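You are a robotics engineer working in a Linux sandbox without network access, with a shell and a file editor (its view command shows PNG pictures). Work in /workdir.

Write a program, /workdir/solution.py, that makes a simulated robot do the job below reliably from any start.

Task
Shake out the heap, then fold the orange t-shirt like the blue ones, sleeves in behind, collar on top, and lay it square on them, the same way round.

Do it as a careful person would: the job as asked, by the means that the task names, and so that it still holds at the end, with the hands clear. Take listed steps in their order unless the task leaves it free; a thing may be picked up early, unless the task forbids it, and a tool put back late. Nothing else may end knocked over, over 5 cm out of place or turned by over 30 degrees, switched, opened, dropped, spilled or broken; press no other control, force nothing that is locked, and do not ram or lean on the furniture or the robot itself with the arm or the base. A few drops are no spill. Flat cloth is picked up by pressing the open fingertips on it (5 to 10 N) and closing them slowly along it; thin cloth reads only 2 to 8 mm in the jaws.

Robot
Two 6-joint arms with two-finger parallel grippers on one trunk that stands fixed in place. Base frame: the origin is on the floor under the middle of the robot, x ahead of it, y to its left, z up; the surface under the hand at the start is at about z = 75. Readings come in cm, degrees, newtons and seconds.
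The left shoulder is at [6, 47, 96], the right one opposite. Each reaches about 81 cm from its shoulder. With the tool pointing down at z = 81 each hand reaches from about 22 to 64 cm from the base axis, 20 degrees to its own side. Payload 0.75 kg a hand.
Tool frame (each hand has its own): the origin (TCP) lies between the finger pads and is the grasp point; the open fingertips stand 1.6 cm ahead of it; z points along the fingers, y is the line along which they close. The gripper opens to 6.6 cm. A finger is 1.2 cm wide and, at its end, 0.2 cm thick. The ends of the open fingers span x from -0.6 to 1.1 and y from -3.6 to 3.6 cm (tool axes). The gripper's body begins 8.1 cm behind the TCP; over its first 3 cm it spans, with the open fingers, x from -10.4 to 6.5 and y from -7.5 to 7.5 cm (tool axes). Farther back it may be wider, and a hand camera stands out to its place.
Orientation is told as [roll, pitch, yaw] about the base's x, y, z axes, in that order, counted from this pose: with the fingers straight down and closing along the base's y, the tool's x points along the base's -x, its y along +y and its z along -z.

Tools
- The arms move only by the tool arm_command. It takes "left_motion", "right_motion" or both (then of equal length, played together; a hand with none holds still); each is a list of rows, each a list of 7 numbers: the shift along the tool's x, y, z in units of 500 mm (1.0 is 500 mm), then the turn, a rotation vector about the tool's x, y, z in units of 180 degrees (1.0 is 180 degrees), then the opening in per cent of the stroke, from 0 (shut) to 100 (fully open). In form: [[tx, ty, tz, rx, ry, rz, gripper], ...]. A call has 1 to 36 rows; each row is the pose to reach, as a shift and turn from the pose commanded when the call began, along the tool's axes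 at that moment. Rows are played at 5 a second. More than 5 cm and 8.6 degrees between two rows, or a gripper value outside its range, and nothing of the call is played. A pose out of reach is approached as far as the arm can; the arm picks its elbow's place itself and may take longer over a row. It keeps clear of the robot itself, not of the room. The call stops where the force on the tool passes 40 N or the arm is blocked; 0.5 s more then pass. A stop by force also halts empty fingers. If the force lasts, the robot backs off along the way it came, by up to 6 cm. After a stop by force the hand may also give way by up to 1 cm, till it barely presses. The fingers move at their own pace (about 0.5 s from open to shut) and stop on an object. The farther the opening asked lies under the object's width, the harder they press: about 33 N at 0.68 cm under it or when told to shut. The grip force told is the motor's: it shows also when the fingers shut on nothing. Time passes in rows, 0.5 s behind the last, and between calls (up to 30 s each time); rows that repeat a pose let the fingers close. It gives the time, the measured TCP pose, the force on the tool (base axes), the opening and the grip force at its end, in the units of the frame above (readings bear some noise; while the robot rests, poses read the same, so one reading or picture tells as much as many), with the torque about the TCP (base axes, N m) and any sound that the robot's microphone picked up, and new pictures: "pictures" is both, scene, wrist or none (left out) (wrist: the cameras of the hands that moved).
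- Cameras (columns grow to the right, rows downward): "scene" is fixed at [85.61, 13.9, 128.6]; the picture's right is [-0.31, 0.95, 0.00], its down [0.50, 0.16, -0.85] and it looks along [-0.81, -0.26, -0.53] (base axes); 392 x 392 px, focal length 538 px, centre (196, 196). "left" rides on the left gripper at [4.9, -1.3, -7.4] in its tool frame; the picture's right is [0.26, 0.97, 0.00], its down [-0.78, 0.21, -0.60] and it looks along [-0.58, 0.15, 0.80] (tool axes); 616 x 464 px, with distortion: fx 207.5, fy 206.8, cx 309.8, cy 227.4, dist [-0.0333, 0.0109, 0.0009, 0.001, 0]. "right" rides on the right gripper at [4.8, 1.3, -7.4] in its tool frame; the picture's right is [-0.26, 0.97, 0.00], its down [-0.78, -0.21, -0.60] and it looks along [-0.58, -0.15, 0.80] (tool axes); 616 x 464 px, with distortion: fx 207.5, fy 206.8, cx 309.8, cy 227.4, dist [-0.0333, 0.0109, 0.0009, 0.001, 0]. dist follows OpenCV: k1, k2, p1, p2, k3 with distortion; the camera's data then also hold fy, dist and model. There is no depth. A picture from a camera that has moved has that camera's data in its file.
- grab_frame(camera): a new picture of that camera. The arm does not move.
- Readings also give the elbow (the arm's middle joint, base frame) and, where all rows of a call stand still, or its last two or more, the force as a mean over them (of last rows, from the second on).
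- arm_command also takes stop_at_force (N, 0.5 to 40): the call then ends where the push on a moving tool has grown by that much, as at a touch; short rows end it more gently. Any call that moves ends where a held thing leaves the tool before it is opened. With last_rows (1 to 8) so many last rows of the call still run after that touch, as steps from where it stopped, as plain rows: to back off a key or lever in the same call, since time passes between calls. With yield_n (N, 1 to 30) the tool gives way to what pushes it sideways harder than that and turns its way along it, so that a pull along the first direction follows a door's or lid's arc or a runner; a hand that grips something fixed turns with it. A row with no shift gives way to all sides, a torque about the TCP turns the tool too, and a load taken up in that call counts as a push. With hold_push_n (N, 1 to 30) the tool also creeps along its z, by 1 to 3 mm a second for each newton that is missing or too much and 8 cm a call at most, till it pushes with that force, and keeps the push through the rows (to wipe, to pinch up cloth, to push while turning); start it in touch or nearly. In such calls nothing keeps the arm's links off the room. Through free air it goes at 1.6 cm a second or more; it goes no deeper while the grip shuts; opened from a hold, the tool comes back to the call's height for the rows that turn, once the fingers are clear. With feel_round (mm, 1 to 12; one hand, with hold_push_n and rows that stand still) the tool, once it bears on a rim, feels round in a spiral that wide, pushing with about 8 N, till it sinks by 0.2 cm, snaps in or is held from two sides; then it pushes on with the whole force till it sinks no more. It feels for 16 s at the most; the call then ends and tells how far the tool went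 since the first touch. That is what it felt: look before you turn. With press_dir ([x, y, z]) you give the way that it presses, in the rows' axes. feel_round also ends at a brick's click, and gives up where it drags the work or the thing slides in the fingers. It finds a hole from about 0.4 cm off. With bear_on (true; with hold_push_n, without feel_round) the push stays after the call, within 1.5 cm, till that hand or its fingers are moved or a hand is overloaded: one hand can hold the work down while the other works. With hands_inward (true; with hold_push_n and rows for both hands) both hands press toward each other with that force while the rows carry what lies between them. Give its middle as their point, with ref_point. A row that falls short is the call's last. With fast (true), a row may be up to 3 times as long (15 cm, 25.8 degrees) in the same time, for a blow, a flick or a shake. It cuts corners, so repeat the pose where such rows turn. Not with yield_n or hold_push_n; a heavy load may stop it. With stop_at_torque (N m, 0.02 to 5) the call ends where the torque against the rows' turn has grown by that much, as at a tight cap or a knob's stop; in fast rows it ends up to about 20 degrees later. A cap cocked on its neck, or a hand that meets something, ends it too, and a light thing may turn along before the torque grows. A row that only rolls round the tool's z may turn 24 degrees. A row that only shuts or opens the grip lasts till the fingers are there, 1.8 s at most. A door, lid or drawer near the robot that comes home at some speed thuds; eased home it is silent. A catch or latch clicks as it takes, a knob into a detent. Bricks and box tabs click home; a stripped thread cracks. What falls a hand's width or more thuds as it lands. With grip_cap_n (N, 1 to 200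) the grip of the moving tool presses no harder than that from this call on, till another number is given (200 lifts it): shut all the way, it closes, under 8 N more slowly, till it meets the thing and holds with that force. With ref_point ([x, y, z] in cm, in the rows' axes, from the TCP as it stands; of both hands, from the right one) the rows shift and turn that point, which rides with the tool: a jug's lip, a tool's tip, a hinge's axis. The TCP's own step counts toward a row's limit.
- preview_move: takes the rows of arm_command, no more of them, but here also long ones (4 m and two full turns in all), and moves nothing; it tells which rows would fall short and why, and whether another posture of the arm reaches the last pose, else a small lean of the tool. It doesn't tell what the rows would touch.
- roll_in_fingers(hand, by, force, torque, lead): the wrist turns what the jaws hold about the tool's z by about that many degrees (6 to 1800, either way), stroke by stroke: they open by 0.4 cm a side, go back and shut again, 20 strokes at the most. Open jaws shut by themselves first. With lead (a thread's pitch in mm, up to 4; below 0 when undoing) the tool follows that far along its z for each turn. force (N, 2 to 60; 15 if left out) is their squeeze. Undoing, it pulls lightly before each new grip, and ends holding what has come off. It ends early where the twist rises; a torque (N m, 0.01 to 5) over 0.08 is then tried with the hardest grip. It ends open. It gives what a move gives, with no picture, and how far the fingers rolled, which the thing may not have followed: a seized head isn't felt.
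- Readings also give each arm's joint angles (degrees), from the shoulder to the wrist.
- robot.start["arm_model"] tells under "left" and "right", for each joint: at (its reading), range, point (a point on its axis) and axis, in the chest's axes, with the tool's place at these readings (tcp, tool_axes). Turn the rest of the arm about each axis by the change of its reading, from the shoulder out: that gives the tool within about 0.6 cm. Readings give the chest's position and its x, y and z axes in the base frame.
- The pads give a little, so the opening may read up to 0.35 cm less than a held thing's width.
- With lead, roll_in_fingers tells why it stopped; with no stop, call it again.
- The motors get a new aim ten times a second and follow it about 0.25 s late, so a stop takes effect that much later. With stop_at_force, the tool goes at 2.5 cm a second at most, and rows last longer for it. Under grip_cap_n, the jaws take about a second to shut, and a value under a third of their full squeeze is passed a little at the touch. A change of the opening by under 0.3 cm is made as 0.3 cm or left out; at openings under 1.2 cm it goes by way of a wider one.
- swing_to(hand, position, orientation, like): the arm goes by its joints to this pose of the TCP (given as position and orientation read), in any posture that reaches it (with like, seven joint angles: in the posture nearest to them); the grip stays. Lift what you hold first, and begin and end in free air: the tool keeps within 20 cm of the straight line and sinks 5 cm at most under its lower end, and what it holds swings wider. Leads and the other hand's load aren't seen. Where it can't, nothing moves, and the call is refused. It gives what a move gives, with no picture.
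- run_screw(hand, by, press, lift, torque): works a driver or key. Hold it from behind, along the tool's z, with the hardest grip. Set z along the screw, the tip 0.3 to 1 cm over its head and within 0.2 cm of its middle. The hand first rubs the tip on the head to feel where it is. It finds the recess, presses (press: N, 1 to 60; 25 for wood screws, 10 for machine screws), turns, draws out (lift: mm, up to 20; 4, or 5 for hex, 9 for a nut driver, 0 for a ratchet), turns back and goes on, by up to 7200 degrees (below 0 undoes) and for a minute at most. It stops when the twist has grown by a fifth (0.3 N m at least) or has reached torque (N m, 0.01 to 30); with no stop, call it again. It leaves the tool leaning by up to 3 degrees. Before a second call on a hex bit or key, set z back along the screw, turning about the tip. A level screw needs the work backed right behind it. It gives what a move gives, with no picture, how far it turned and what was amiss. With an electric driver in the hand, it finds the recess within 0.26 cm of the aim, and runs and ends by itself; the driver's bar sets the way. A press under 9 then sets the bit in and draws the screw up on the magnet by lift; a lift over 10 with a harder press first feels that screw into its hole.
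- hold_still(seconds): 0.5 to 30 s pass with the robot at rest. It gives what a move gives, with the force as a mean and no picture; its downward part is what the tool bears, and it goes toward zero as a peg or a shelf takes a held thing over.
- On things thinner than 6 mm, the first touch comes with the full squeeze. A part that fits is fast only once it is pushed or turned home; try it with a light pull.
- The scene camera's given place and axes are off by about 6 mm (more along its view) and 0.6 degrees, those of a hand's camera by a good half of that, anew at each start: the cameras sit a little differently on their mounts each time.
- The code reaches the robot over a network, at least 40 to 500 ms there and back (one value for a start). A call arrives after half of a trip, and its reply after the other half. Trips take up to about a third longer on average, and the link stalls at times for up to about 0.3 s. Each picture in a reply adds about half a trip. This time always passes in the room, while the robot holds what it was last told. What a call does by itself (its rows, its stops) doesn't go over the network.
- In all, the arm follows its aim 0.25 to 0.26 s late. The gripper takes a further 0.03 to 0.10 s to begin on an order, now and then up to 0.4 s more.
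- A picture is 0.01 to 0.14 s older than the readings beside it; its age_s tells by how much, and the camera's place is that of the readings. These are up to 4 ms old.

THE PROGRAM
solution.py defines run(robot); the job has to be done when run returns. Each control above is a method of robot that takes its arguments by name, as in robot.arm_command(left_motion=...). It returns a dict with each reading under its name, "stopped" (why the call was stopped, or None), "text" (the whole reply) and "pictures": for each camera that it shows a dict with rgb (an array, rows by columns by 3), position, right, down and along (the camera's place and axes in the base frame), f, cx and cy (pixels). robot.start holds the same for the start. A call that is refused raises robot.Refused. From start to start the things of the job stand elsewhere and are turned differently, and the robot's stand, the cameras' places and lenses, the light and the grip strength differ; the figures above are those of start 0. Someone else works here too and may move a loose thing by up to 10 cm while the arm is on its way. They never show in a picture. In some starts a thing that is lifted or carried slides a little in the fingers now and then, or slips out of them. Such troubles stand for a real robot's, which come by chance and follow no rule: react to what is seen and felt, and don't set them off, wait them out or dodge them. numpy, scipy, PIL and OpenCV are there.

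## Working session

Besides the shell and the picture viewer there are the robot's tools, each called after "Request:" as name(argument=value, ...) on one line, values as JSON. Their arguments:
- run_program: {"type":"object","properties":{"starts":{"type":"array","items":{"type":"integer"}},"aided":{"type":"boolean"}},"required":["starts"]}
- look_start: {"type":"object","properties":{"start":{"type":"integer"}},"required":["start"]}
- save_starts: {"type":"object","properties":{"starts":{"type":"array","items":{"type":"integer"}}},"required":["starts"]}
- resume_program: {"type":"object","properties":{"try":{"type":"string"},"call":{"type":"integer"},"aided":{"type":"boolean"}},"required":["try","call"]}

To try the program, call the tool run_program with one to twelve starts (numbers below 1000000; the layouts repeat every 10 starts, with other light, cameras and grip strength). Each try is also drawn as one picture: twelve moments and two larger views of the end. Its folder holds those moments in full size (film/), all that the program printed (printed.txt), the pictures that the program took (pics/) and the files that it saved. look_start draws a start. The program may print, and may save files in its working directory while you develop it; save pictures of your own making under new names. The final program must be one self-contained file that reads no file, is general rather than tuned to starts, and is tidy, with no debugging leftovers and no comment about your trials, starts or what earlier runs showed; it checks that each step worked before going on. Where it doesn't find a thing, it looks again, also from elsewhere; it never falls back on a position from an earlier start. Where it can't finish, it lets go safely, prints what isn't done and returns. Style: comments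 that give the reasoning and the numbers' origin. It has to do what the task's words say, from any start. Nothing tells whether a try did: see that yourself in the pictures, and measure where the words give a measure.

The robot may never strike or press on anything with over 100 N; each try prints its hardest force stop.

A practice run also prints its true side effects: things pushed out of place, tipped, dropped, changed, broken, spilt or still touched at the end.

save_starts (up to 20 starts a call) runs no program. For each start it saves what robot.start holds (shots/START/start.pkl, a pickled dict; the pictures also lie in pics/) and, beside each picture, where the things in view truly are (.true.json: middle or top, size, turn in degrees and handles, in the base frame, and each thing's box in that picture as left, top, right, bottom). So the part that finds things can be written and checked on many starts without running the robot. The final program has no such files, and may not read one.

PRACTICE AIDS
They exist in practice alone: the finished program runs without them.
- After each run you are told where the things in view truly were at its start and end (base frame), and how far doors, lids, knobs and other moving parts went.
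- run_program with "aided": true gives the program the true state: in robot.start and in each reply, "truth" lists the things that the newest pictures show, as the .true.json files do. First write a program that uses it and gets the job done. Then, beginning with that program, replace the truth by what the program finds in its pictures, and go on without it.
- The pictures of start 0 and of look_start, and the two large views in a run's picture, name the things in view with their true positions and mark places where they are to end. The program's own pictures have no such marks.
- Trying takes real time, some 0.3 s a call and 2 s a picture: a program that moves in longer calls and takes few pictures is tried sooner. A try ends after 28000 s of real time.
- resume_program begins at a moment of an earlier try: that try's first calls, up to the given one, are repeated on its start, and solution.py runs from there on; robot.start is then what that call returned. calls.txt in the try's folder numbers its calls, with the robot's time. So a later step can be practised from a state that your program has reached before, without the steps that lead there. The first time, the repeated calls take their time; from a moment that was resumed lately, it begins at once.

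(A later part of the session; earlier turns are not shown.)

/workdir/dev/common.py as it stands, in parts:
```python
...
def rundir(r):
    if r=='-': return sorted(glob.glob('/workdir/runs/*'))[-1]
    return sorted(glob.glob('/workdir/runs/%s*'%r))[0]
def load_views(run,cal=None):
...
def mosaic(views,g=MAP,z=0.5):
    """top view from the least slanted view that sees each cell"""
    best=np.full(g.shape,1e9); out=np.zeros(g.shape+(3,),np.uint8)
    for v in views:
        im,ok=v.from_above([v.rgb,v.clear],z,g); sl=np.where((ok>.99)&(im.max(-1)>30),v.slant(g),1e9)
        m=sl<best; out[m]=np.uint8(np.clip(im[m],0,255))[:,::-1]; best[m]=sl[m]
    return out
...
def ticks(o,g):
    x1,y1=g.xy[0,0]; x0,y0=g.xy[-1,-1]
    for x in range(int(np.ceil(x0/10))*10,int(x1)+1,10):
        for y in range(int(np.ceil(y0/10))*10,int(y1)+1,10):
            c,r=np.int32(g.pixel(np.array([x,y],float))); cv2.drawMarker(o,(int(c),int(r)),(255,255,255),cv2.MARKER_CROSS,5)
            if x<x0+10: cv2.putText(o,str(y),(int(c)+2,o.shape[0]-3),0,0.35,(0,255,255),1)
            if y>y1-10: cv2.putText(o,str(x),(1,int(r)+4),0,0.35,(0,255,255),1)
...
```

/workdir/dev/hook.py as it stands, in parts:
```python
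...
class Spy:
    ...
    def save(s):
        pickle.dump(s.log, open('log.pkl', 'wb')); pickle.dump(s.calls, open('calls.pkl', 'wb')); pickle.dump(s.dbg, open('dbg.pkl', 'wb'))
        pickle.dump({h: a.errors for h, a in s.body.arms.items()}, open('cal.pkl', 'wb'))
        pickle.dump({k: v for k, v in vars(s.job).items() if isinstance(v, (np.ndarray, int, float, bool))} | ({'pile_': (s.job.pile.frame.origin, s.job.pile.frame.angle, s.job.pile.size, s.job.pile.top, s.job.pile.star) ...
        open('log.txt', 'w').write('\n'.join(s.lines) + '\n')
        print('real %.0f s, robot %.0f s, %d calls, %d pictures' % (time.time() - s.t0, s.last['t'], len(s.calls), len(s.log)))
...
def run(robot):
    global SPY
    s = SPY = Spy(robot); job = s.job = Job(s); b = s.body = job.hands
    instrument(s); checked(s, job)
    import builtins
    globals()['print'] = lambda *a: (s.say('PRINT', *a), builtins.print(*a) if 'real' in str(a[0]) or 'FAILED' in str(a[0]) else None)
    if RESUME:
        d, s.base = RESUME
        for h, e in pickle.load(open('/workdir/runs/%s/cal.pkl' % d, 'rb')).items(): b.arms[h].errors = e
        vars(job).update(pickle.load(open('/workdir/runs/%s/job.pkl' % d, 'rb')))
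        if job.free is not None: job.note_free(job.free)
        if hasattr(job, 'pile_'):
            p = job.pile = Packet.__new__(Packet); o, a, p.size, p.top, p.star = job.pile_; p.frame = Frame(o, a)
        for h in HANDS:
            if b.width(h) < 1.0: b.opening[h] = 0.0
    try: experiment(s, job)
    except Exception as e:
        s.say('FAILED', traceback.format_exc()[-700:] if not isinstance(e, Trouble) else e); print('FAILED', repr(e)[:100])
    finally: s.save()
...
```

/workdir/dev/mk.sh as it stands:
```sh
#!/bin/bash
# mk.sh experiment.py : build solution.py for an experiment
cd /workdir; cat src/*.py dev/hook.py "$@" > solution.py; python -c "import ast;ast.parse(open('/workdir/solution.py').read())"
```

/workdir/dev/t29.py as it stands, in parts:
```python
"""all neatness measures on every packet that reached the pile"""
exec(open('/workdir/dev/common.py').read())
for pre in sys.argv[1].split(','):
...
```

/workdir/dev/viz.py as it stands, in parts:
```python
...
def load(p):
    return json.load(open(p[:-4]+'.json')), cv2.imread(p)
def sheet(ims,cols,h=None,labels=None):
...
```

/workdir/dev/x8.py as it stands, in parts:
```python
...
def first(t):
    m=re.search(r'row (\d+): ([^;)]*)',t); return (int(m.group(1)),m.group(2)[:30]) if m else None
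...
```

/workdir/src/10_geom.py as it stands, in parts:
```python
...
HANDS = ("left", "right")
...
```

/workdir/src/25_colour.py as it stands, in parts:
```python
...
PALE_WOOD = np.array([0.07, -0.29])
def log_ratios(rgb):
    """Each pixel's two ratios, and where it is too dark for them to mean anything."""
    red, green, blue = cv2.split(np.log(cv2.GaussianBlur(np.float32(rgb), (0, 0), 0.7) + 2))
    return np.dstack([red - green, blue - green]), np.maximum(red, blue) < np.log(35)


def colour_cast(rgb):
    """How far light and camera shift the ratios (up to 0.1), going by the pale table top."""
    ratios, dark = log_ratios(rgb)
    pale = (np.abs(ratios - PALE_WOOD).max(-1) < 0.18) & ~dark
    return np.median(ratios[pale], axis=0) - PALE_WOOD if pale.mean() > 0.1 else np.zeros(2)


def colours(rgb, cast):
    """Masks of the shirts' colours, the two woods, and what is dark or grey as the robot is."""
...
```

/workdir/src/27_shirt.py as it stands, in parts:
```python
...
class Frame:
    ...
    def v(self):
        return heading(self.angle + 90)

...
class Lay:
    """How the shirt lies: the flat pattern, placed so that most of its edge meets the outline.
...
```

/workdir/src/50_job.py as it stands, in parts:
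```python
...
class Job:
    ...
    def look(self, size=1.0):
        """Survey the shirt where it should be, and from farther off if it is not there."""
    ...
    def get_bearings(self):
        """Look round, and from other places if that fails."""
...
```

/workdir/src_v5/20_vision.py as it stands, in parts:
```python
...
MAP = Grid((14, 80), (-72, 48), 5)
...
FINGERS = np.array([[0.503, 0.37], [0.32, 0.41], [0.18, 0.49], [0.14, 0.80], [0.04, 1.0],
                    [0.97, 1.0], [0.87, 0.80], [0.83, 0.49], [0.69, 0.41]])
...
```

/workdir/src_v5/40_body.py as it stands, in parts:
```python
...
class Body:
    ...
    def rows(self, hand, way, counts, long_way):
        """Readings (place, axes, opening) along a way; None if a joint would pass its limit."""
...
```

Request:
run_program(starts=[100,101,102,103,104,105,106,107,108,109], aided=false)

```text
start 100: the program ran to its end; ended at 1064 s after 630 calls; force stops 0; side effects: none; picture: runs/058_start100/film.png
truly, at the start (base frame, cm): orange t-shirt middle [41.2, -8.8, 77.1], its own corners (two of the hem, then the upper outer ends) [[38.5, -18.5, 75.2], [42.6, -15.2, 77.1], [52.8, -12.7, 75.3], [34.2, -1.7, 75.1]], the middle of its top edge [50.3, -8.3, 75.8], 27% lying open; folded blue t-shirt middle [42.1, -44.4, 78.0], turned -102.0 degrees; folded blue t-shirt middle [41.6, -46.0, 76.0], turned -105.0 degrees
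truly, at the end (base frame, cm): orange t-shirt middle [41.8, -46.4, 80.8], its own corners (two of the hem, then the upper outer ends) [[45.5, -45.8, 79.8], [45.2, -49.7, 80.2], [45.6, -46.7, 79.7], [44.8, -50.4, 80.8]], the middle of its top edge [50.4, -48.1, 79.2], 26% lying open; folded blue t-shirt middle [41.9, -46.3, 78.0], turned -101.0 degrees; folded blue t-shirt middle [41.5, -46.7, 76.0], turned -105.0 degrees; screwdriver middle [59.2, 26.3, 75.8], turned -70.0 degrees
truly, parts that move: charger switch slides from 0 (shut) to 14 (open) mm: 0 at the start, 0 to 0 on the way, 0 at the end; test button slides from 0 (shut) to 3 (open) mm: -0 at the start, -0 to -0 on the way, -0 at the end; green box lid turns from 0 (shut) to 115 (open) degrees: -0 at the start, -0 to -0 on the way, -0 at the end; back charger spring slides from 0 (shut) to 3 (open) mm: -0 at the start, -0 to -0 on the way, -0 at the end; front charger spring slides from 0 (shut) to 3 (open) mm: -0 at the start, -0 to -0 on the way, -0 at the end
Trying again: the shirt lies 1.1 cm and 10 degrees off the pile's edges.
Trying again: the shirt has not stayed neat.
Trying again: a pinch caught no cloth.
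Done: the shirt is folded to 16.7 by 15.9 cm, with 1.0 cm sticking out, and lies 0.5 cm and 2 degrees off the pile's edges.

start 101: the program ran to its end; ended at 1188 s after 707 calls; force stops 0; side effects: none; picture: runs/058_start101/film.png
truly, at the start (base frame, cm): orange t-shirt middle [41.1, -3.7, 77.1], its own corners (two of the hem, then the upper outer ends) [[35.8, -12.2, 75.2], [40.7, -10.2, 77.1], [51.2, -10.7, 75.3], [36.5, 5.1, 75.1]], the middle of its top edge [50.1, -5.7, 75.8], 27% lying open; folded blue t-shirt middle [42.7, -41.7, 78.0], turned -88.0 degrees; test button middle [65.0, 12.0, 77.0], slid to -0.0 (shut 0.0, open 0.3); folded blue t-shirt middle [42.5, -42.6, 76.0], turned -91.0 degrees; screwdriver middle [59.2, 26.3, 75.8], turned -70.0 degrees; battery tester middle [69.0, 12.0, 76.5], turned -90.0 degrees
truly, at the end (base frame, cm): orange t-shirt middle [40.8, -41.8, 80.5], its own corners (two of the hem, then the upper outer ends) [[45.9, -41.3, 80.3], [43.5, -42.9, 79.7], [41.9, -43.9, 79.8], [42.6, -45.2, 80.6]], the middle of its top edge [49.1, -43.0, 79.5], 27% lying open; folded blue t-shirt middle [41.9, -41.9, 78.0], turned -90.0 degrees; folded blue t-shirt middle [42.5, -42.6, 76.0], turned -91.0 degrees; screwdriver middle [59.2, 26.3, 75.8], turned -70.0 degrees; duster middle [59.0, 48.0, 75.3], its own corners [[50.4, 54.5, 75.1], [50.4, 53.9, 75.3], [50.8, 54.0, 75.4], [51.2, 54.4, 75.6]], 27% lying open
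truly, parts that move: test button slides from 0 (shut) to 3 (open) mm: -0 at the start, -0 to -0 on the way, -0 at the end; charger switch slides from 0 (shut) to 14 (open) mm: 0 at the start, 0 to 0 on the way, 0 at the end; green box lid turns from 0 (shut) to 115 (open) degrees: -0 at the start, -0 to -0 on the way, -0 at the end; front charger spring slides from 0 (shut) to 3 (open) mm: -0 at the start, -0 to -0 on the way, -0 at the end; back charger spring slides from 0 (shut) to 3 (open) mm: -0 at the start, -0 to -0 on the way, -0 at the end
Trying again: the shirt lies 1.9 cm and 11 degrees off the pile's edges.
Trying again: the shirt lies 1.5 cm and 9 degrees off the pile's edges.
Done: the shirt is folded to 16.5 by 15.7 cm, with 0.6 cm sticking out, and lies 0.6 cm and 4 degrees off the pile's edges.

start 102: the program ran to its end; ended at 1943 s after 1051 calls; force stops 0; side effects: none; picture: runs/058_start102/film.png
truly, at the start (base frame, cm): orange t-shirt middle [39.3, 1.2, 77.1], its own corners (two of the hem, then the upper outer ends) [[36.9, -8.6, 75.2], [40.9, -5.2, 77.1], [51.1, -2.3, 75.3], [32.1, 8.1, 75.1]], the middle of its top edge [48.4, 2.0, 75.8], 27% lying open; folded blue t-shirt middle [42.5, -31.9, 78.0], turned -89.0 degrees; folded blue t-shirt middle [42.2, -32.8, 76.0], turned -91.0 degrees; test button middle [65.0, 22.0, 77.0], slid to -0.0 (shut 0.0, open 0.3); screwdriver middle [59.2, 36.3, 75.8], turned -70.0 degrees; battery tester middle [69.0, 22.0, 76.5], turned -90.0 degrees
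truly, at the end (base frame, cm): orange t-shirt middle [39.7, 3.5, 76.3], its own corners (two of the hem, then the upper outer ends) [[33.9, -13.7, 75.2], [47.0, -1.4, 76.6], [40.1, 18.0, 79.0], [41.5, -11.9, 75.4]], the middle of its top edge [38.9, 8.2, 75.2], 38% lying open; folded blue t-shirt middle [43.0, -31.5, 78.0], turned -88.0 degrees; folded blue t-shirt middle [42.2, -32.7, 76.0], turned -91.0 degrees; screwdriver middle [59.2, 36.3, 75.8], turned -70.0 degrees
truly, parts that move: test button slides from 0 (shut) to 3 (open) mm: -0 at the start, -0 to -0 on the way, -0 at the end; tester spring slides from 0 (shut) to 3 (open) mm: -0 at the start, -0 to -0 on the way, -0 at the end; tester needle turns from 0 (shut) to 85 (open) degrees: 0 at the start, 0 to 0 on the way, 0 at the end; green box lid turns from 0 (shut) to 115 (open) degrees: -0 at the start, -0 to -0 on the way, -0 at the end
h.
Trying again: no end of the heap is within reach.
Trying again: no end of the heap is within reach.
Trying again: no end of the heap is within reach.
Trying again: no end of the heap is within reach.
Trying again: no end of the heap is within reach.
Trying again: no end of the heap is within reach.
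Trying again: no end of the heap is within reach.
Trying again: no end of the heap is within reach.
Trying again: no end of the heap is within reach.
Trying again: no end of the heap is within reach.
Trying again: the shirt does not come to lie flat.
Trying again: no end of the heap is within reach.
Trying again: no end of the heap is within reach.
Trying again: no end of the heap is within reach.
Trying again: no end of the heap is within reach.
Trying again: no end of the heap is within reach.
Trying again: no end of the heap is within reach.
Trying again: no end of the heap is within reach.
Trying again: no end of the heap is within reach.
Trying again: no end of the heap is within reach.
Trying again: the right hand cannot pinch at [ 42. -12.].
Trying again: the right hand cannot pinch at [ 34. -14.].
Trying again: the shirt does not come to lie flat.
Trying again: no end of the heap is within reach.
Trying again: no end of the heap is within reach.
Trying again: no end of the heap is within reach.
Trying again: no end of the heap is within reach.
Trying again: no end of the heap is within reach.
Trying again: no end of the heap is within reach.
Trying again: no end of the heap is within reach.
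Trying again: no end of the heap is within reach.
Trying again: no end of the heap is within reach.
Trying again: no end of the heap is within reach.
Trying again: no end of the heap is within reach.
Trying again: no end of the heap is within reach.
Trying again: the shirt does not come to lie flat.
Trying again: no end of the heap is within reach.
Trying again: no end of the heap is within reach.
Trying again: no end of the heap is within reach.
Trying again: no end of the heap is within reach.
Trying again: no end of the heap is within reach.
Trying again: no end of the heap is within reach.
Trying again: no end of the heap is within reach.
Trying again: no end of the heap is within reach.
Trying again: no end of the heap is within reach.
Trying again: no end of the heap is within reach.
Trying again: no end of the heap is within reach.
Trying again: no end of the heap is within reach.
Not done, from shaking the shirt out on: the shirt does not come to lie flat.

start 103: the program ran to its end; ended at 294 s after 175 calls; force stops 0; side effects: none; picture: runs/058_start103/film.png
truly, at the start (base frame, cm): orange t-shirt middle [33.4, -1.8, 77.1], its own corners (two of the hem, then the upper outer ends) [[28.3, -10.4, 75.2], [33.1, -8.3, 77.1], [43.6, -8.6, 75.3], [28.6, 6.9, 75.1]], the middle of its top edge [42.4, -3.7, 75.8], 27% lying open; folded blue t-shirt middle [32.2, -45.7, 78.0], turned -82.0 degrees; folded blue t-shirt middle [32.2, -46.1, 76.0], turned -85.0 degrees; test button middle [55.0, 12.0, 77.0], slid to -0.0 (shut 0.0, open 0.3); screwdriver middle [49.2, 26.3, 75.8], turned -70.0 degrees; battery tester middle [59.0, 12.0, 76.5], turned -90.0 degrees
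truly, at the end (base frame, cm): orange t-shirt middle [31.5, -45.2, 80.4], its own corners (two of the hem, then the upper outer ends) [[35.0, -45.0, 80.3], [33.9, -47.0, 80.9], [33.7, -41.5, 80.1], [34.0, -45.7, 81.2]], the middle of its top edge [40.8, -44.6, 80.1], 29% lying open; screwdriver middle [49.2, 26.3, 75.8], turned -70.0 degrees; duster middle [49.0, 48.0, 75.3], its own corners [[40.4, 54.5, 75.1], [40.4, 53.9, 75.3], [40.8, 54.0, 75.4], [41.2, 54.3, 75.6]], 27% lying open
truly, parts that move: test button slides from 0 (shut) to 3 (open) mm: -0 at the start, -0 to -0 on the way, -0 at the end; green box lid turns from 0 (shut) to 115 (open) degrees: -0 at the start, -0 to -0 on the way, -0 at the end; charger switch slides from 0 (shut) to 14 (open) mm: 0 at the start, 0 to 0 on the way, 0 at the end; tester needle turns from 0 (shut) to 85 (open) degrees: 0 at the start, 0 to 0 on the way, 0 at the end; tester spring slides from 0 (shut) to 3 (open) mm: -0 at the start, -0 to -0 on the way, -0 at the end
Done: the shirt is folded to 17.3 by 17.0 cm, with 1.1 cm sticking out, and lies 1.0 cm and 1 degrees off the pile's edges.

start 104: the program ran to its end; ended at 320 s after 175 calls; force stops 0; side effects: none; picture: runs/058_start104/film.png
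truly, at the start (base frame, cm): orange t-shirt middle [37.1, -12.4, 77.1], its own corners (two of the hem, then the upper outer ends) [[28.7, -17.8, 75.2], [33.9, -18.1, 77.1], [43.2, -23.1, 75.3], [36.8, -2.4, 75.1]], the middle of its top edge [44.3, -18.1, 75.8], 27% lying open; folded blue t-shirt middle [37.6, -47.3, 78.0], turned -85.0 degrees; folded blue t-shirt middle [37.6, -48.0, 76.0], turned -88.0 degrees; test button middle [60.0, 7.0, 77.0], slid to -0.0 (shut 0.0, open 0.3); screwdriver middle [54.2, 21.3, 75.8], turned -70.0 degrees
truly, at the end (base frame, cm): orange t-shirt middle [36.0, -47.4, 80.4], its own corners (two of the hem, then the upper outer ends) [[41.9, -43.8, 79.8], [41.9, -50.6, 79.9], [36.8, -50.1, 79.5], [38.6, -49.6, 80.8]], the middle of its top edge [44.4, -47.0, 80.3], 28% lying open; folded blue t-shirt middle [37.6, -47.3, 78.0], turned -85.0 degrees; folded blue t-shirt middle [37.6, -48.0, 76.0], turned -88.0 degrees; duster middle [54.0, 43.0, 75.3], its own corners [[45.4, 49.5, 75.1], [45.4, 48.9, 75.3], [45.8, 49.0, 75.4], [46.2, 49.3, 75.6]], 27% lying open; screwdriver middle [54.2, 21.3, 75.8], turned -70.0 degrees
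truly, parts that move: test button slides from 0 (shut) to 3 (open) mm: -0 at the start, -0 to -0 on the way, -0 at the end; charger switch slides from 0 (shut) to 14 (open) mm: 0 at the start, 0 to 0 on the way, 0 at the end; green box lid turns from 0 (shut) to 115 (open) degrees: -0 at the start, -0 to -0 on the way, -0 at the end; tester spring slides from 0 (shut) to 3 (open) mm: -0 at the start, -0 to -0 on the way, -0 at the end; front charger spring slides from 0 (shut) to 3 (open) mm: -0 at the start, -0 to -0 on the way, -0 at the end; back charger spring slides from 0 (shut) to 3 (open) mm: -0 at the start, -0 to -0 on the way, -0 at the end
Done: the shirt is folded to 16.2 by 16.9 cm, with 0.9 cm sticking out, and lies 1.2 cm and 4 degrees off the pile's edges.

start 105: the program ran to its end; ended at 765 s after 441 calls; force stops 0; side effects: none; picture: runs/058_start105/film.png
truly, at the start (base frame, cm): orange t-shirt middle [30.0, -9.9, 77.1], its own corners (two of the hem, then the upper outer ends) [[25.6, -18.9, 75.2], [30.3, -16.4, 77.1], [40.8, -15.8, 75.3], [24.5, -1.6, 75.1]], the middle of its top edge [39.1, -11.0, 75.8], 26% lying open; test button middle [55.0, 12.0, 77.0], slid to -0.0 (shut 0.0, open 0.3); screwdriver middle [49.2, 26.3, 75.8], turned -70.0 degrees; folded blue t-shirt middle [31.0, -44.5, 78.0], turned -94.0 degrees; battery tester middle [59.0, 12.0, 76.5], turned -90.0 degrees; folded blue t-shirt middle [30.7, -45.8, 76.0], turned -97.0 degrees
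truly, at the end (base frame, cm): orange t-shirt middle [30.9, -44.2, 80.6], its own corners (two of the hem, then the upper outer ends) [[32.4, -45.3, 81.1], [36.8, -47.9, 80.2], [35.7, -41.1, 80.6], [34.4, -46.3, 81.2]], the middle of its top edge [39.5, -45.5, 79.2], 30% lying open; folded blue t-shirt middle [31.0, -44.5, 78.0], turned -94.0 degrees; screwdriver middle [49.2, 26.3, 75.8], turned -70.0 degrees; duster middle [49.0, 48.0, 75.3], its own corners [[40.4, 54.5, 75.1], [40.4, 53.9, 75.3], [40.8, 54.0, 75.4], [41.2, 54.3, 75.6]], 27% lying open
truly, parts that move: test button slides from 0 (shut) to 3 (open) mm: -0 at the start, -0 to -0 on the way, -0 at the end; green box lid turns from 0 (shut) to 115 (open) degrees: -0 at the start, -0 to -0 on the way, -0 at the end; charger switch slides from 0 (shut) to 14 (open) mm: 0 at the start, 0 to 0 on the way, 0 at the end; tester needle turns from 0 (shut) to 85 (open) degrees: 0 at the start, 0 to 0 on the way, 0 at the end; tester spring slides from 0 (shut) to 3 (open) mm: -0 at the start, -0 to -0 on the way, -0 at the end
Trying again: a layer sticks out by 1.4 cm.
Done: the shirt is folded to 17.0 by 16.4 cm, with 0.7 cm sticking out, and lies 0.5 cm and 1 degrees off the pile's edges.

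start 106: the program ran to its end; ended at 340 s after 174 calls; force stops 0; side effects: none; picture: runs/058_start106/film.png
truly, at the start (base frame, cm): orange t-shirt middle [47.7, 0.0, 77.1], its own corners (two of the hem, then the upper outer ends) [[38.9, -4.8, 75.2], [44.2, -5.5, 77.1], [53.1, -11.0, 75.3], [48.0, 10.0, 75.1]], the middle of its top edge [54.6, -6.1, 75.8], 27% lying open; folded blue t-shirt middle [41.9, -31.6, 78.0], turned -86.0 degrees; folded blue t-shirt middle [41.8, -32.4, 76.0], turned -89.0 degrees; test button middle [65.0, 22.0, 77.0], slid to -0.0 (shut 0.0, open 0.3); screwdriver middle [59.2, 36.3, 75.8], turned -70.0 degrees
truly, at the end (base frame, cm): orange t-shirt middle [42.0, -32.9, 80.9], its own corners (two of the hem, then the upper outer ends) [[42.1, -33.2, 79.8], [46.3, -36.1, 79.9], [47.0, -33.1, 79.5], [44.5, -36.5, 80.3]], the middle of its top edge [51.0, -32.3, 78.9], 26% lying open; folded blue t-shirt middle [41.7, -31.6, 78.0], turned -87.0 degrees; folded blue t-shirt middle [41.8, -32.4, 76.0], turned -89.0 degrees; screwdriver middle [59.2, 36.3, 75.8], turned -70.0 degrees
truly, parts that move: test button slides from 0 (shut) to 3 (open) mm: -0 at the start, -0 to -0 on the way, -0 at the end; charger switch slides from 0 (shut) to 14 (open) mm: 0 at the start, 0 to 0 on the way, 0 at the end; tester spring slides from 0 (shut) to 3 (open) mm: -0 at the start, -0 to -0 on the way, -0 at the end; green box lid turns from 0 (shut) to 115 (open) degrees: -0 at the start, -0 to -0 on the way, -0 at the end
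Done: the shirt is folded to 17.3 by 15.6 cm, with 0.8 cm sticking out, and lies 1.7 cm and 7 degrees off the pile's edges.

start 107: the program ran to its end; ended at 486 s after 248 calls; force stops 0; side effects: none; picture: runs/058_start107/film.png
truly, at the start (base frame, cm): orange t-shirt middle [36.0, -2.5, 77.1], its own corners (two of the hem, then the upper outer ends) [[29.5, -10.1, 75.2], [34.6, -8.8, 77.1], [44.9, -10.9, 75.3], [32.7, 6.9, 75.1]], the middle of its top edge [44.5, -5.8, 75.8], 26% lying open; test button middle [55.0, 12.0, 77.0], slid to -0.0 (shut 0.0, open 0.3); tester spring middle [57.6, 14.5, 77.5], slid to -0.0 (shut 0.0, open 0.3); battery tester middle [59.0, 12.0, 76.5], turned -90.0 degrees; screwdriver middle [49.2, 26.3, 75.8], turned -70.0 degrees; folded blue t-shirt middle [37.8, -41.3, 78.0], turned -79.0 degrees; folded blue t-shirt middle [37.8, -41.6, 76.0], turned -82.0 degrees; charger switch middle [65.0, 29.4, 77.9], slid to 0.0 (shut 0.0, open 1.4); battery charger middle [68.0, 27.0, 76.9], turned -90.0 degrees; rechargeable battery middle [73.0, 13.4, 75.9], turned -84.0 degrees
truly, at the end (base frame, cm): orange t-shirt middle [36.5, -41.4, 80.3], its own corners (two of the hem, then the upper outer ends) [[42.6, -36.5, 79.8], [41.2, -42.0, 79.8], [38.8, -38.5, 79.6], [38.4, -44.4, 80.2]], the middle of its top edge [44.1, -38.8, 79.7], 29% lying open; folded blue t-shirt middle [37.8, -41.3, 78.0], turned -79.0 degrees; folded blue t-shirt middle [37.8, -41.6, 76.0], turned -82.0 degrees; screwdriver middle [49.2, 26.3, 75.8], turned -70.0 degrees; duster middle [49.0, 48.0, 75.3], its own corners [[40.4, 54.5, 75.1], [40.4, 53.9, 75.3], [40.8, 54.0, 75.4], [41.2, 54.3, 75.6]], 27%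 lying open
truly, parts that move: test button slides from 0 (shut) to 3 (open) mm: -0 at the start, -0 to -0 on the way, -0 at the end; tester spring slides from 0 (shut) to 3 (open) mm: -0 at the start, -0 to -0 on the way, -0 at the end; charger switch slides from 0 (shut) to 14 (open) mm: 0 at the start, 0 to 0 on the way, 0 at the end; green box lid turns from 0 (shut) to 115 (open) degrees: -0 at the start, -0 to -0 on the way, -0 at the end; tester needle turns from 0 (shut) to 85 (open) degrees: 0 at the start, 0 to 0 on the way, 0 at the end
Done: the shirt is folded to 16.4 by 16.7 cm, with 0.6 cm sticking out, and lies 0.8 cm and 7 degrees off the pile's edges.

start 108: the program ran to its end; ended at 1355 s after 796 calls; force stops 0; side effects: none; picture: runs/058_start108/film.png
truly, at the start (base frame, cm): orange t-shirt middle [49.6, 5.9, 77.1], its own corners (two of the hem, then the upper outer ends) [[43.7, -2.2, 75.2], [48.7, -0.6, 77.1], [59.2, -1.8, 75.3], [45.6, 15.0, 75.1]], the middle of its top edge [58.4, 3.2, 75.8], 26% lying open; folded blue t-shirt middle [42.2, -33.2, 78.0], turned -83.0 degrees; folded blue t-shirt middle [42.2, -33.7, 76.0], turned -86.0 degrees
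truly, at the end (base frame, cm): orange t-shirt middle [42.0, -33.0, 80.4], its own corners (two of the hem, then the upper outer ends) [[43.9, -30.4, 79.8], [44.3, -33.2, 79.8], [45.6, -33.9, 80.9], [46.2, -29.5, 79.5]], the middle of its top edge [51.0, -32.8, 79.0], 29% lying open; folded blue t-shirt middle [42.2, -33.3, 78.0], turned -83.0 degrees; folded blue t-shirt middle [42.2, -33.8, 76.0], turned -86.0 degrees; screwdriver middle [59.2, 36.3, 75.8], turned -70.0 degrees
truly, parts that move: test button slides from 0 (shut) to 3 (open) mm: -0 at the start, -0 to -0 on the way, -0 at the end; tester spring slides from 0 (shut) to 3 (open) mm: -0 at the start, -0 to -0 on the way, -0 at the end; green box lid turns from 0 (shut) to 115 (open) degrees: -0 at the start, -0 to -0 on the way, -0 at the end
Trying again: the shirt lies 1.7 cm and 14 degrees off the pile's edges.
Trying again: a layer sticks out by 1.2 cm.
Done: the shirt is folded to 17.0 by 17.0 cm, with 0.9 cm sticking out, and lies 0.8 cm and 1 degrees off the pile's edges.

start 109: the program ran to its end; ended at 2108 s after 1154 calls; force stops 0; side effects: none; picture: runs/058_start109/film.png
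truly, at the start (base frame, cm): orange t-shirt middle [36.6, -18.4, 77.1], its own corners (two of the hem, then the upper outer ends) [[29.4, -25.4, 75.2], [34.6, -24.7, 77.1], [44.7, -27.7, 75.3], [34.2, -8.8, 75.1]], the middle of its top edge [44.7, -22.6, 75.8], 27% lying open; folded blue t-shirt middle [32.3, -52.3, 78.0], turned -81.0 degrees; test button middle [55.0, 2.0, 77.0], slid to -0.0 (shut 0.0, open 0.3); folded blue t-shirt middle [32.3, -52.7, 76.0], turned -84.0 degrees; screwdriver middle [49.2, 16.3, 75.8], turned -70.0 degrees; battery tester middle [59.0, 2.0, 76.5], turned -90.0 degrees; charger switch middle [65.0, 19.4, 77.9], slid to 0.0 (shut 0.0, open 1.4); battery charger middle [68.0, 17.0, 76.9], turned -90.0 degrees; rechargeable battery middle [73.0, 3.4, 75.9], turned -84.0 degrees; green box lid middle [74.7, 3.0, 77.8], turned to -0.0 degrees (shut 0.0, open 115.0)
truly, at the end (base frame, cm): orange t-shirt middle [31.4, -52.7, 80.5], its own corners (two of the hem, then the upper outer ends) [[32.4, -52.3, 81.1], [35.9, -53.9, 80.1], [34.4, -50.0, 80.9], [34.5, -55.1, 80.9]], the middle of its top edge [40.8, -53.2, 79.2], 29% lying open; folded blue t-shirt middle [32.3, -52.3, 78.0], turned -82.0 degrees; folded blue t-shirt middle [32.3, -52.7, 76.0], turned -85.0 degrees; duster middle [49.0, 38.0, 75.3], its own corners [[40.4, 44.5, 75.1], [40.4, 43.9, 75.3], [40.8, 44.0, 75.4], [41.2, 44.3, 75.6]], 27% lying open; screwdriver middle [49.2, 16.3, 75.8], turned -70.0 degrees
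truly, parts that move: test button slides from 0 (shut) to 3 (open) mm: -0 at the start, -0 to -0 on the way, -0 at the end; charger switch slides from 0 (shut) to 14 (open) mm: 0 at the start, 0 to 0 on the way, 0 at the end; green box lid turns from 0 (shut) to 115 (open) degrees: -0 at the start, -0 to -0 on the way, -0 at the end; front charger spring slides from 0 (shut) to 3 (open) mm: -0 at the start, -0 to -0 on the way, -0 at the end; tester spring slides from 0 (shut) to 3 (open) mm: -0 at the start, -0 to -0 on the way, -0 at the end; back charger spring slides from 0 (shut) to 3 (open) mm: -0 at the start, -0 to -0 on the way, -0 at the end; tester needle turns from 0 (shut) to 85 (open) degrees: 0 at the start, 0 to 0 on the way, 0 at the end
Trying again: a layer sticks out by 2.1 cm.
Trying again: a layer sticks out by 2.1 cm.
Trying again: a layer sticks out by 2.1 cm.
Trying again: a pinch caught no cloth.
Trying again: the shirt does not come to lie flat.
Trying again: the left hand cannot reach [55. -7. 78.].
Done: the shirt is folded to 17.3 by 16.9 cm, with 0.9 cm sticking out, and lies 0.8 cm and 7 degrees off the pile's edges.
```

```bash
cd /workdir; uniq -c runs/058_start102/printed.txt; cat > dev/seq.py <<'E'
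import sys,re
L=[l.split() for l in open('/workdir/runs/%s/calls.txt'%sys.argv[1]) if l[0].isdigit()]
s=''.join('g' if l[-1]=='grab_frame' else 'a' for l in L)
print(' '.join('%s%d#%s'%(m.group()[0],len(m.group()),L[m.start()][0]) for m in re.finditer(r'a{4,}',s)))
E
python dev/seq.py 058_start102; python dev/seq.py 058_start109; ls runs/058_start102/pics | grep png | sort -n | tr '\n' ' ' | cut -c1-700; head -3 runs/058_start102/calls.txt
```

```text
      1 Trying again: a pinch caught no cloth.
      1 Trying again: the left hand cannot pinch at [33. 10.].
      1 Trying again: the right hand cannot pinch at [ 44. -10.].
      1 Trying again: the right hand cannot pinch at [44. -9.].
      1 Trying again: no hand can pinch at [46. -6.].
      1 Trying again: the right hand cannot pinch at [ 41. -12.].
      1 Trying again: a pinch caught no cloth.
      1 Trying again: the right hand cannot pinch at [ 33. -10.].
      1 Trying again: the shirt does not come to lie flat.
      1 Trying again: the right hand cannot pinch at [ 32. -15.].
      1 Trying again: the right hand cannot pinch at [ 42. -17.].
      1 Trying again: the right hand cannot pinch at [32. -9.].
      1 Trying again: a pinch caught no cloth.
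      1 Trying again: the right hand cannot pinch at [ 41. -14.].
      2 Trying again: no end of the heap is within reach.
      1 Trying again: the right hand cannot pinch at [ 33. -15.].
      1 Trying again: the right hand cannot pinch at [ 47. -13.].
      1 Trying again: no end of the heap is within reach.
      1 Trying again: the shirt does not come to lie flat.
     12 Trying again: no end of the heap is within reach.
      1 Trying again: the shirt does not come to lie flat.
      9 Trying again: no end of the heap is within reach.
      1 Trying again: the right hand cannot pinch at [ 42. -12.].
      1 Trying again: the right hand cannot pinch at [ 34. -14.].
      1 Trying again: the shirt does not come to lie flat.
     12 Trying again: no end of the heap is within reach.
      1 Trying again: the shirt does not come to lie flat.
     12 Trying again: no end of the heap is within reach.
      1 Not done, from shaking the shirt out on: the shirt does not come to lie flat.
a9#37 a12#49 a10#66 a9#81 a12#93 a9#110 a12#122 a9#139 a5#151 a9#161 a5#173 a9#183 a5#195 a9#205 a7#217 a9#229 a5#241 a9#251 a12#263 a13#278 a9#296 a12#308 a5#323 a9#333 a16#345 a9#366 a12#378 a9#395 a5#407 a9#417 a12#429 a5#444 a9#454 a5#466 a9#476 a12#488 a12#503 a10#520 a9#535 a5#547 a9#573 a5#585 a9#595 a5#607 a9#793 a5#805 a9#815 a12#827 a9#844 a5#856
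a9#37 a12#49 a12#66 a9#83 a9#97 a9#111 a9#125 a10#139 a10#160 a9#182 a12#194 a12#209 a12#226 a12#243 a9#260 a9#274 a9#288 a9#302 a10#316 a10#337 a9#359 a12#371 a12#386 a9#409 a12#421 a14#438 a9#457 a12#469 a12#486 a9#503 a9#517 a9#531 a9#545 a10#559 a10#580 a9#602 a12#614 a12#629 a12#646 a9#663 a12#675 a9#692 a13#704 a12#722 a9#739 a12#751 a12#768 a9#785 a12#797 a9#814 a12#826 a9#843 a12#855 a12#872 a16#889 a12#910 a12#927 a9#944 a9#958 a9#972 a9#986 a11#1000 a9#1016 a12#1028 a12#1045 a9#1062 a9#1076 a9#1090 a9#1104 a10#1118 a10#1139
000_left.png 000_right.png 000_scene.png 002_left.png 004_left.png 007_left.png 010_left.png 013_left.png 015_left.png 017_right.png 020_right.png 022_right.png 025_right.png 028_right.png 030_right.png 033_right.png 035_right.png 038_right.png 040_left.png 041_right.png 044_left.png 045_right.png 059_left.png 062_left.png 079_left.png 080_right.png 083_left.png 084_right.png 097_left.png 098_right.png 101_left.png 102_right.png 115_left.png 117_left.png 132_left.png 133_right.png 135_left.png 136_right.png 149_left.png 151_left.png 166_left.png 167_right.png 169_left.png 170_right.png 182_left.png 184_left.png 191_left.png 192_right.png 194_left.png 195_right.png 206_right.png 208_right.png
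1 2.3 s arm_command
2 2.5 s grab_frame
3 4.9 s arm_command
```

View /workdir/runs/058_start102/film.png

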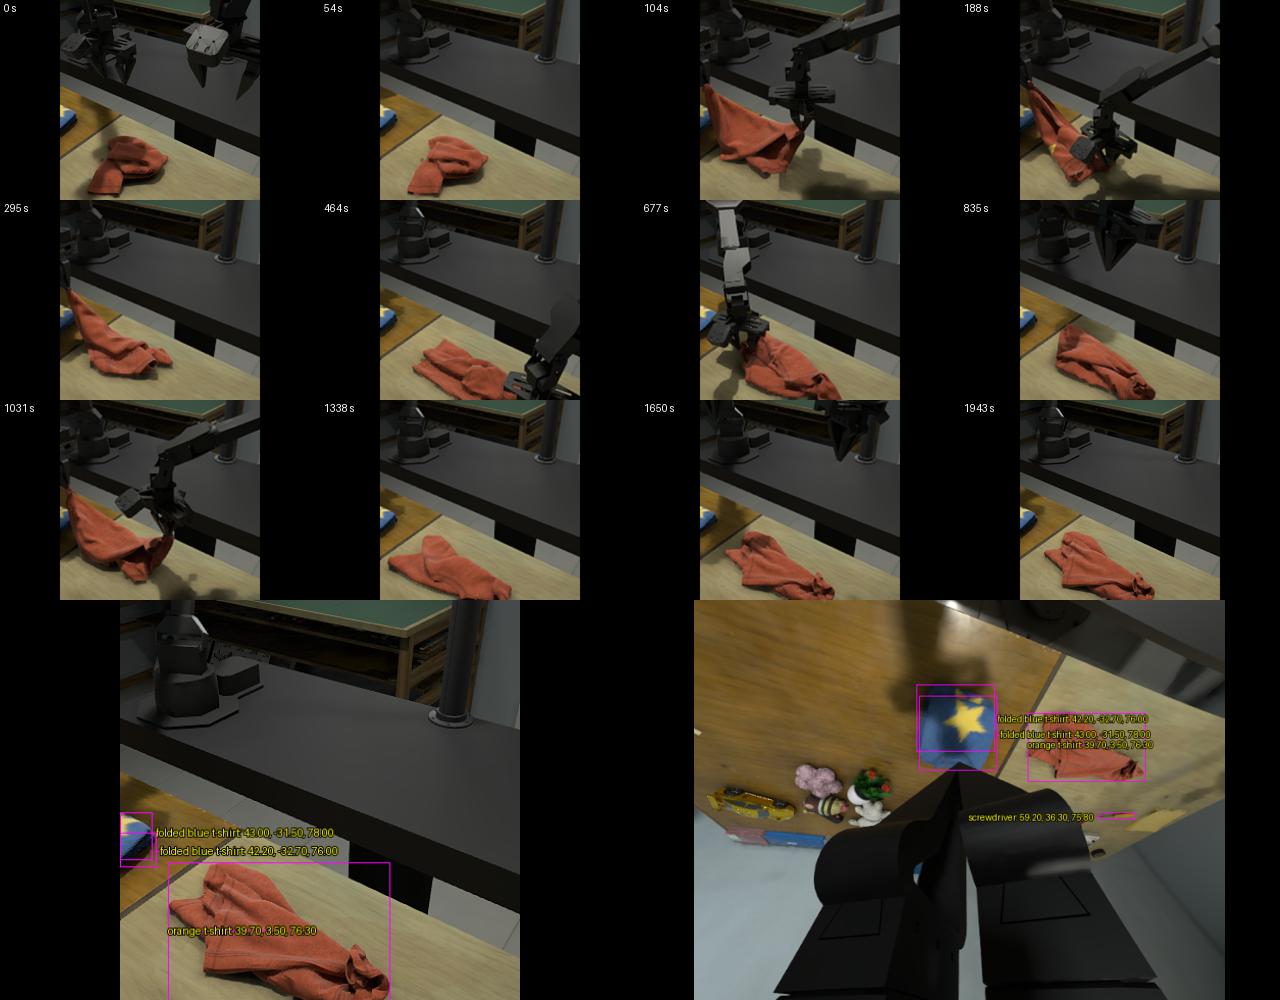

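```bash
cd /workdir; cat > dev/y10.py <<'E'
def experiment(s,job):
    job.get_bearings(); Lay(job.look())
E
dev/mk.sh dev/y10.py; cat > dev/rej.py <<'E'
# rej.py run : the three pile pictures after each tow of a final-build run
import glob,sys,os,re,cv2,numpy as np
from scipy import ndimage
sys.path.insert(0,'/workdir/dev')
from viz import sheet
which=eval(sys.argv[2]); ims=[];lab=[]; px=int(sys.argv[4])
for run in sys.argv[1].split(','):
    d='/workdir/runs/'+run
    P=sorted(glob.glob(d+'/pics/*.png'),key=lambda p:int(os.path.basename(p).split('_')[0]))[3:]
    seq=''.join(os.path.basename(p).split('_')[1][0] for p in P)
    for m in re.finditer('r{7,}',seq):
        if m.start()<12: continue
        for k in which:
            p=P[m.start()+4+k]; im=cv2.imread(p); b,g,r=cv2.split(np.log(np.float32(im)+2))
            M=(r-g+0.45*(b-g+0.3)>0.36)&(b-g>-0.7)&(b-g<-0.05)&(r>3.5); L,n=ndimage.label(ndimage.binary_opening(M,iterations=2)); M=L==1+np.bincount(L.ravel())[1:].argmax()
            ys,xs=np.nonzero(M); c=((xs.min()+xs.max())/2,(ys.min()+ys.max())/2); h=max(np.ptp(xs),np.ptp(ys))*0.7
            s=px/(2*h); o=cv2.warpAffine(im,np.float32([[s,0,px/2-s*c[0]],[0,s,px/2-s*c[1]]]),(px,px),flags=cv2.INTER_CUBIC)
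            ims.append(np.uint8(255*(o/255)**0.7)); lab.append(run[-3:]+' '+os.path.basename(p)[:4])
cv2.imwrite('/workdir/pics/a.png',sheet(ims,int(sys.argv[3]),labels=lab)); print(len(ims))
E
python dev/rej.py 058_start109 "[0,1,2]" 6 240
```

```text
12
```

View /workdir/pics/a.png

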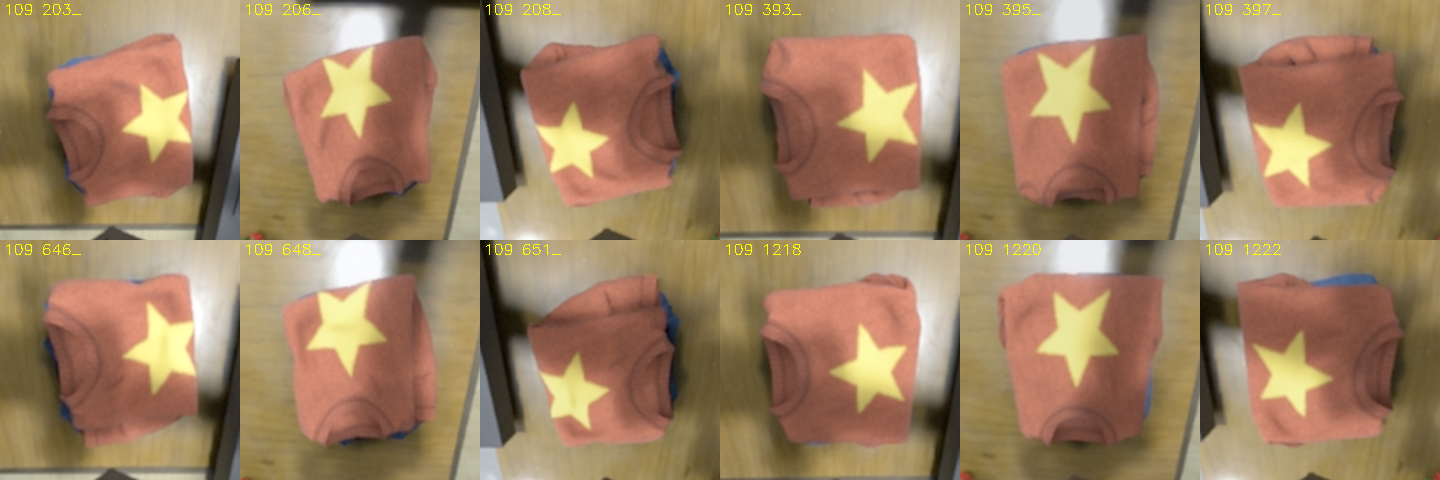

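Request:
run_program(starts=[102], aided=true)

```text
start 102: the program ran to its end; ended at 64 s after 36 calls; force stops 0; side effects: none; picture: runs/059_start102/film.png
truly, at the start (base frame, cm): orange t-shirt middle [39.3, 1.2, 77.1], its own corners (two of the hem, then the upper outer ends) [[36.9, -8.6, 75.2], [40.9, -5.2, 77.1], [51.1, -2.3, 75.3], [32.1, 8.1, 75.1]], the middle of its top edge [48.4, 2.0, 75.8], 27% lying open; folded blue t-shirt middle [42.5, -31.9, 78.0], turned -89.0 degrees; folded blue t-shirt middle [42.2, -32.8, 76.0], turned -91.0 degrees; test button middle [65.0, 22.0, 77.0], slid to -0.0 (shut 0.0, open 0.3); screwdriver middle [59.2, 36.3, 75.8], turned -70.0 degrees; battery tester middle [69.0, 22.0, 76.5], turned -90.0 degrees
truly, at the end (base frame, cm): orange t-shirt middle [39.3, 1.2, 77.1], its own corners (two of the hem, then the upper outer ends) [[36.9, -8.6, 75.2], [40.9, -5.2, 77.1], [51.1, -2.3, 75.3], [32.1, 8.1, 75.1]], the middle of its top edge [48.4, 2.0, 75.8], 27% lying open; folded blue t-shirt middle [42.5, -31.9, 78.0], turned -89.0 degrees; folded blue t-shirt middle [42.2, -32.8, 76.0], turned -91.0 degrees
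truly, parts that move: test button slides from 0 (shut) to 3 (open) mm: -0 at the start, -0 to -0 on the way, -0 at the end
real 59 s, robot 64 s, 36 calls, 19 pictures
```

```bash
cd /workdir; cut -c1-150 runs/059_start102/log.txt | grep -v "> "; cat > /tmp/v.py <<'E'
exec(open('/workdir/dev/common.py').read())
V,log=load_views('059'); J=pickle.load(open(rundir('059')+'/job.pkl','rb'))
for h in HANDS: a=[v for v in V if v.cam==h][0].arm; print(h,a.cast,np.degrees(a.errors[:6]))
o=mosaic(V[:12]); ticks(o,MAP); f=np.uint8(J['free'])[...,None].repeat(3,2)*200
raw=[cv2.resize(V[k].rgb[...,::-1],None,fx=.7,fy=.7) for k in (0,6)]
w=[cv2.resize(np.uint8(np.dstack([V[k].colours['dull'],V[k].colours['wood'],V[k].colours['brown']]))*200,None,fx=.7,fy=.7) for k in (0,6)]
top=np.hstack([o,f]); bot=np.hstack(raw+w); bot=cv2.resize(bot,(top.shape[1],int(bot.shape[0]*top.shape[1]/bot.shape[1])))
cv2.imwrite('/workdir/pics/a.png',np.vstack([top,bot]))
E
python /tmp/v.py
```

```text
#24 t39 bench [45.5 -6. ]
#30 t55 packet blue [ 42.7 -31.9] angle 0 size [16.8 16. ] top 3.5 star [-4.9  0.5] fill 0.92
#36 t64 lay at [53.5  6.1] angle 61 score 24 overlap 0.23 worst 22.5 up 0 sh 0 hem 0 open 0.27
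left [ 0.04 -0.03] [-0.96 -0.61  0.2   3.64 -1.39  1.22]
right [0. 0.] [-1.12  0.43 -0.51  3.61 -1.06 -1.38]
```

View /workdir/pics/a.png

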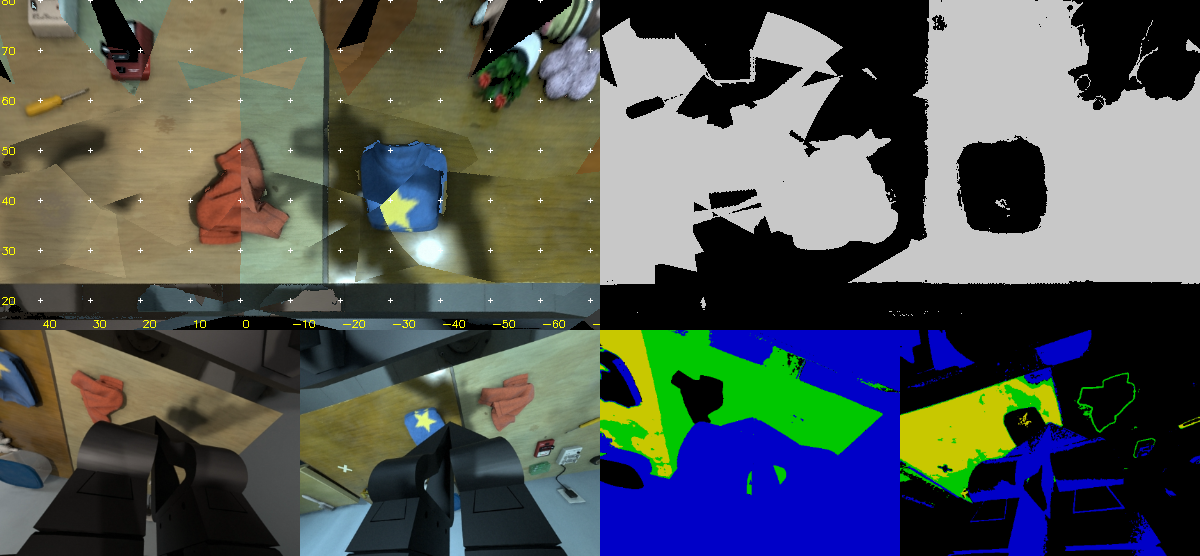

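```bash
cd /workdir; cat > dev/t30.py <<'E'
exec(open('/workdir/dev/common.py').read())
R={}
for d in sorted(glob.glob('/workdir/runs/*')):
    s=int(d.split('start')[-1]); P=sorted(glob.glob(d+'/pics/*.png'),key=lambda p:int(os.path.basename(p).split('_')[0]))
    if len(P)<15 or int(os.path.basename(d)[:3])<24 or not os.path.exists(d+'/pics/002_left.png'): continue
    for h in HANDS:
        p=[p for p in P[3:] if h in p]
        if p: R[s,h]=p[0]
pickle.dump(R,open('/workdir/dev/first.pkl','wb')); rows=[]
for (s,h),p in sorted(R.items()):
    rgb=cv2.imread(p)[...,::-1].copy(); ra,dark=log_ratios(rgb)
    m=np.zeros(rgb.shape[:2],np.uint8); cv2.fillPoly(m,[np.int32(FINGERS*m.shape[::-1])],1); m=cv2.erode(m,np.ones((41,41)))>0
    g=rgb[m].astype(float); g=g[g.max(1)<np.percentile(g.max(1),95)].mean(0); grey=np.log([g[0]/g[1],g[2]/g[1]])
    c=grey.copy()
    for _ in range(3):
        pale=(np.abs(ra-PALE_WOOD-c).max(-1)<0.15)&~dark; c=np.median(ra[pale],0)-PALE_WOOD
    rows.append([s,h=='right',*colour_cast(rgb),*grey,*c,pale.mean(),g[1]])
A=np.array(rows); np.save('/workdir/dev/casts.npy',A); print(len(A))
print('old range',A[:,2:4].min(0),A[:,2:4].max(0),'new range',A[:,6:8].min(0),A[:,6:8].max(0),'sd',A[:,6:8].std(0))
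D=A[:,6:8]-A[:,4:6]; print('new-grey mean',D.mean(0),'sd',D.std(0),'max',np.abs(D-D.mean(0)).max(0),'share',A[:,8].min(),'green',A[:,9].min(),A[:,9].max())
print(A[np.abs(A[:,2:4]-A[:,6:8]).max(1)>0.02])
print(A[np.argsort(-np.abs(A[:,6:8]).max(1))[:8]])
E
python dev/t30.py
```

```text
180
old range [-0.09 -0.09] [0.13 0.13] new range [-0.22 -0.1 ] [0.14 0.14] sd [0.04 0.04]
new-grey mean [-0.01  0.08] sd [0.02 0.03] max [0.06 0.1 ] share 0.21299471003134796 green 10.679021404163434 55.562607437843276
[[ 56.     1.     0.05  -0.01   0.12  -0.15   0.06  -0.03   0.25  37.73]
 [102.     1.     0.     0.    -0.25   0.03  -0.22   0.1    0.25  49.46]]
[[102.     1.     0.     0.    -0.25   0.03  -0.22   0.1    0.25  49.46]
 [ 99.     1.     0.01   0.13   0.05   0.05   0.01   0.14   0.3   28.94]
 [ 42.     1.     0.13  -0.06   0.2   -0.17   0.14  -0.07   0.24  23.97]
 [ 37.     0.    -0.08   0.11  -0.1    0.04  -0.08   0.11   0.32  47.66]
 [ 28.     1.    -0.06   0.09  -0.04   0.01  -0.06   0.1    0.25  50.21]
 [ 28.     0.    -0.03   0.1   -0.01   0.03  -0.03   0.1    0.27  32.97]
 [ 87.     1.     0.05  -0.09   0.04  -0.16   0.05  -0.1    0.26  33.09]
 [ 21.     0.    -0.09   0.06  -0.12  -0.01  -0.09   0.06   0.32  29.98]]
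```

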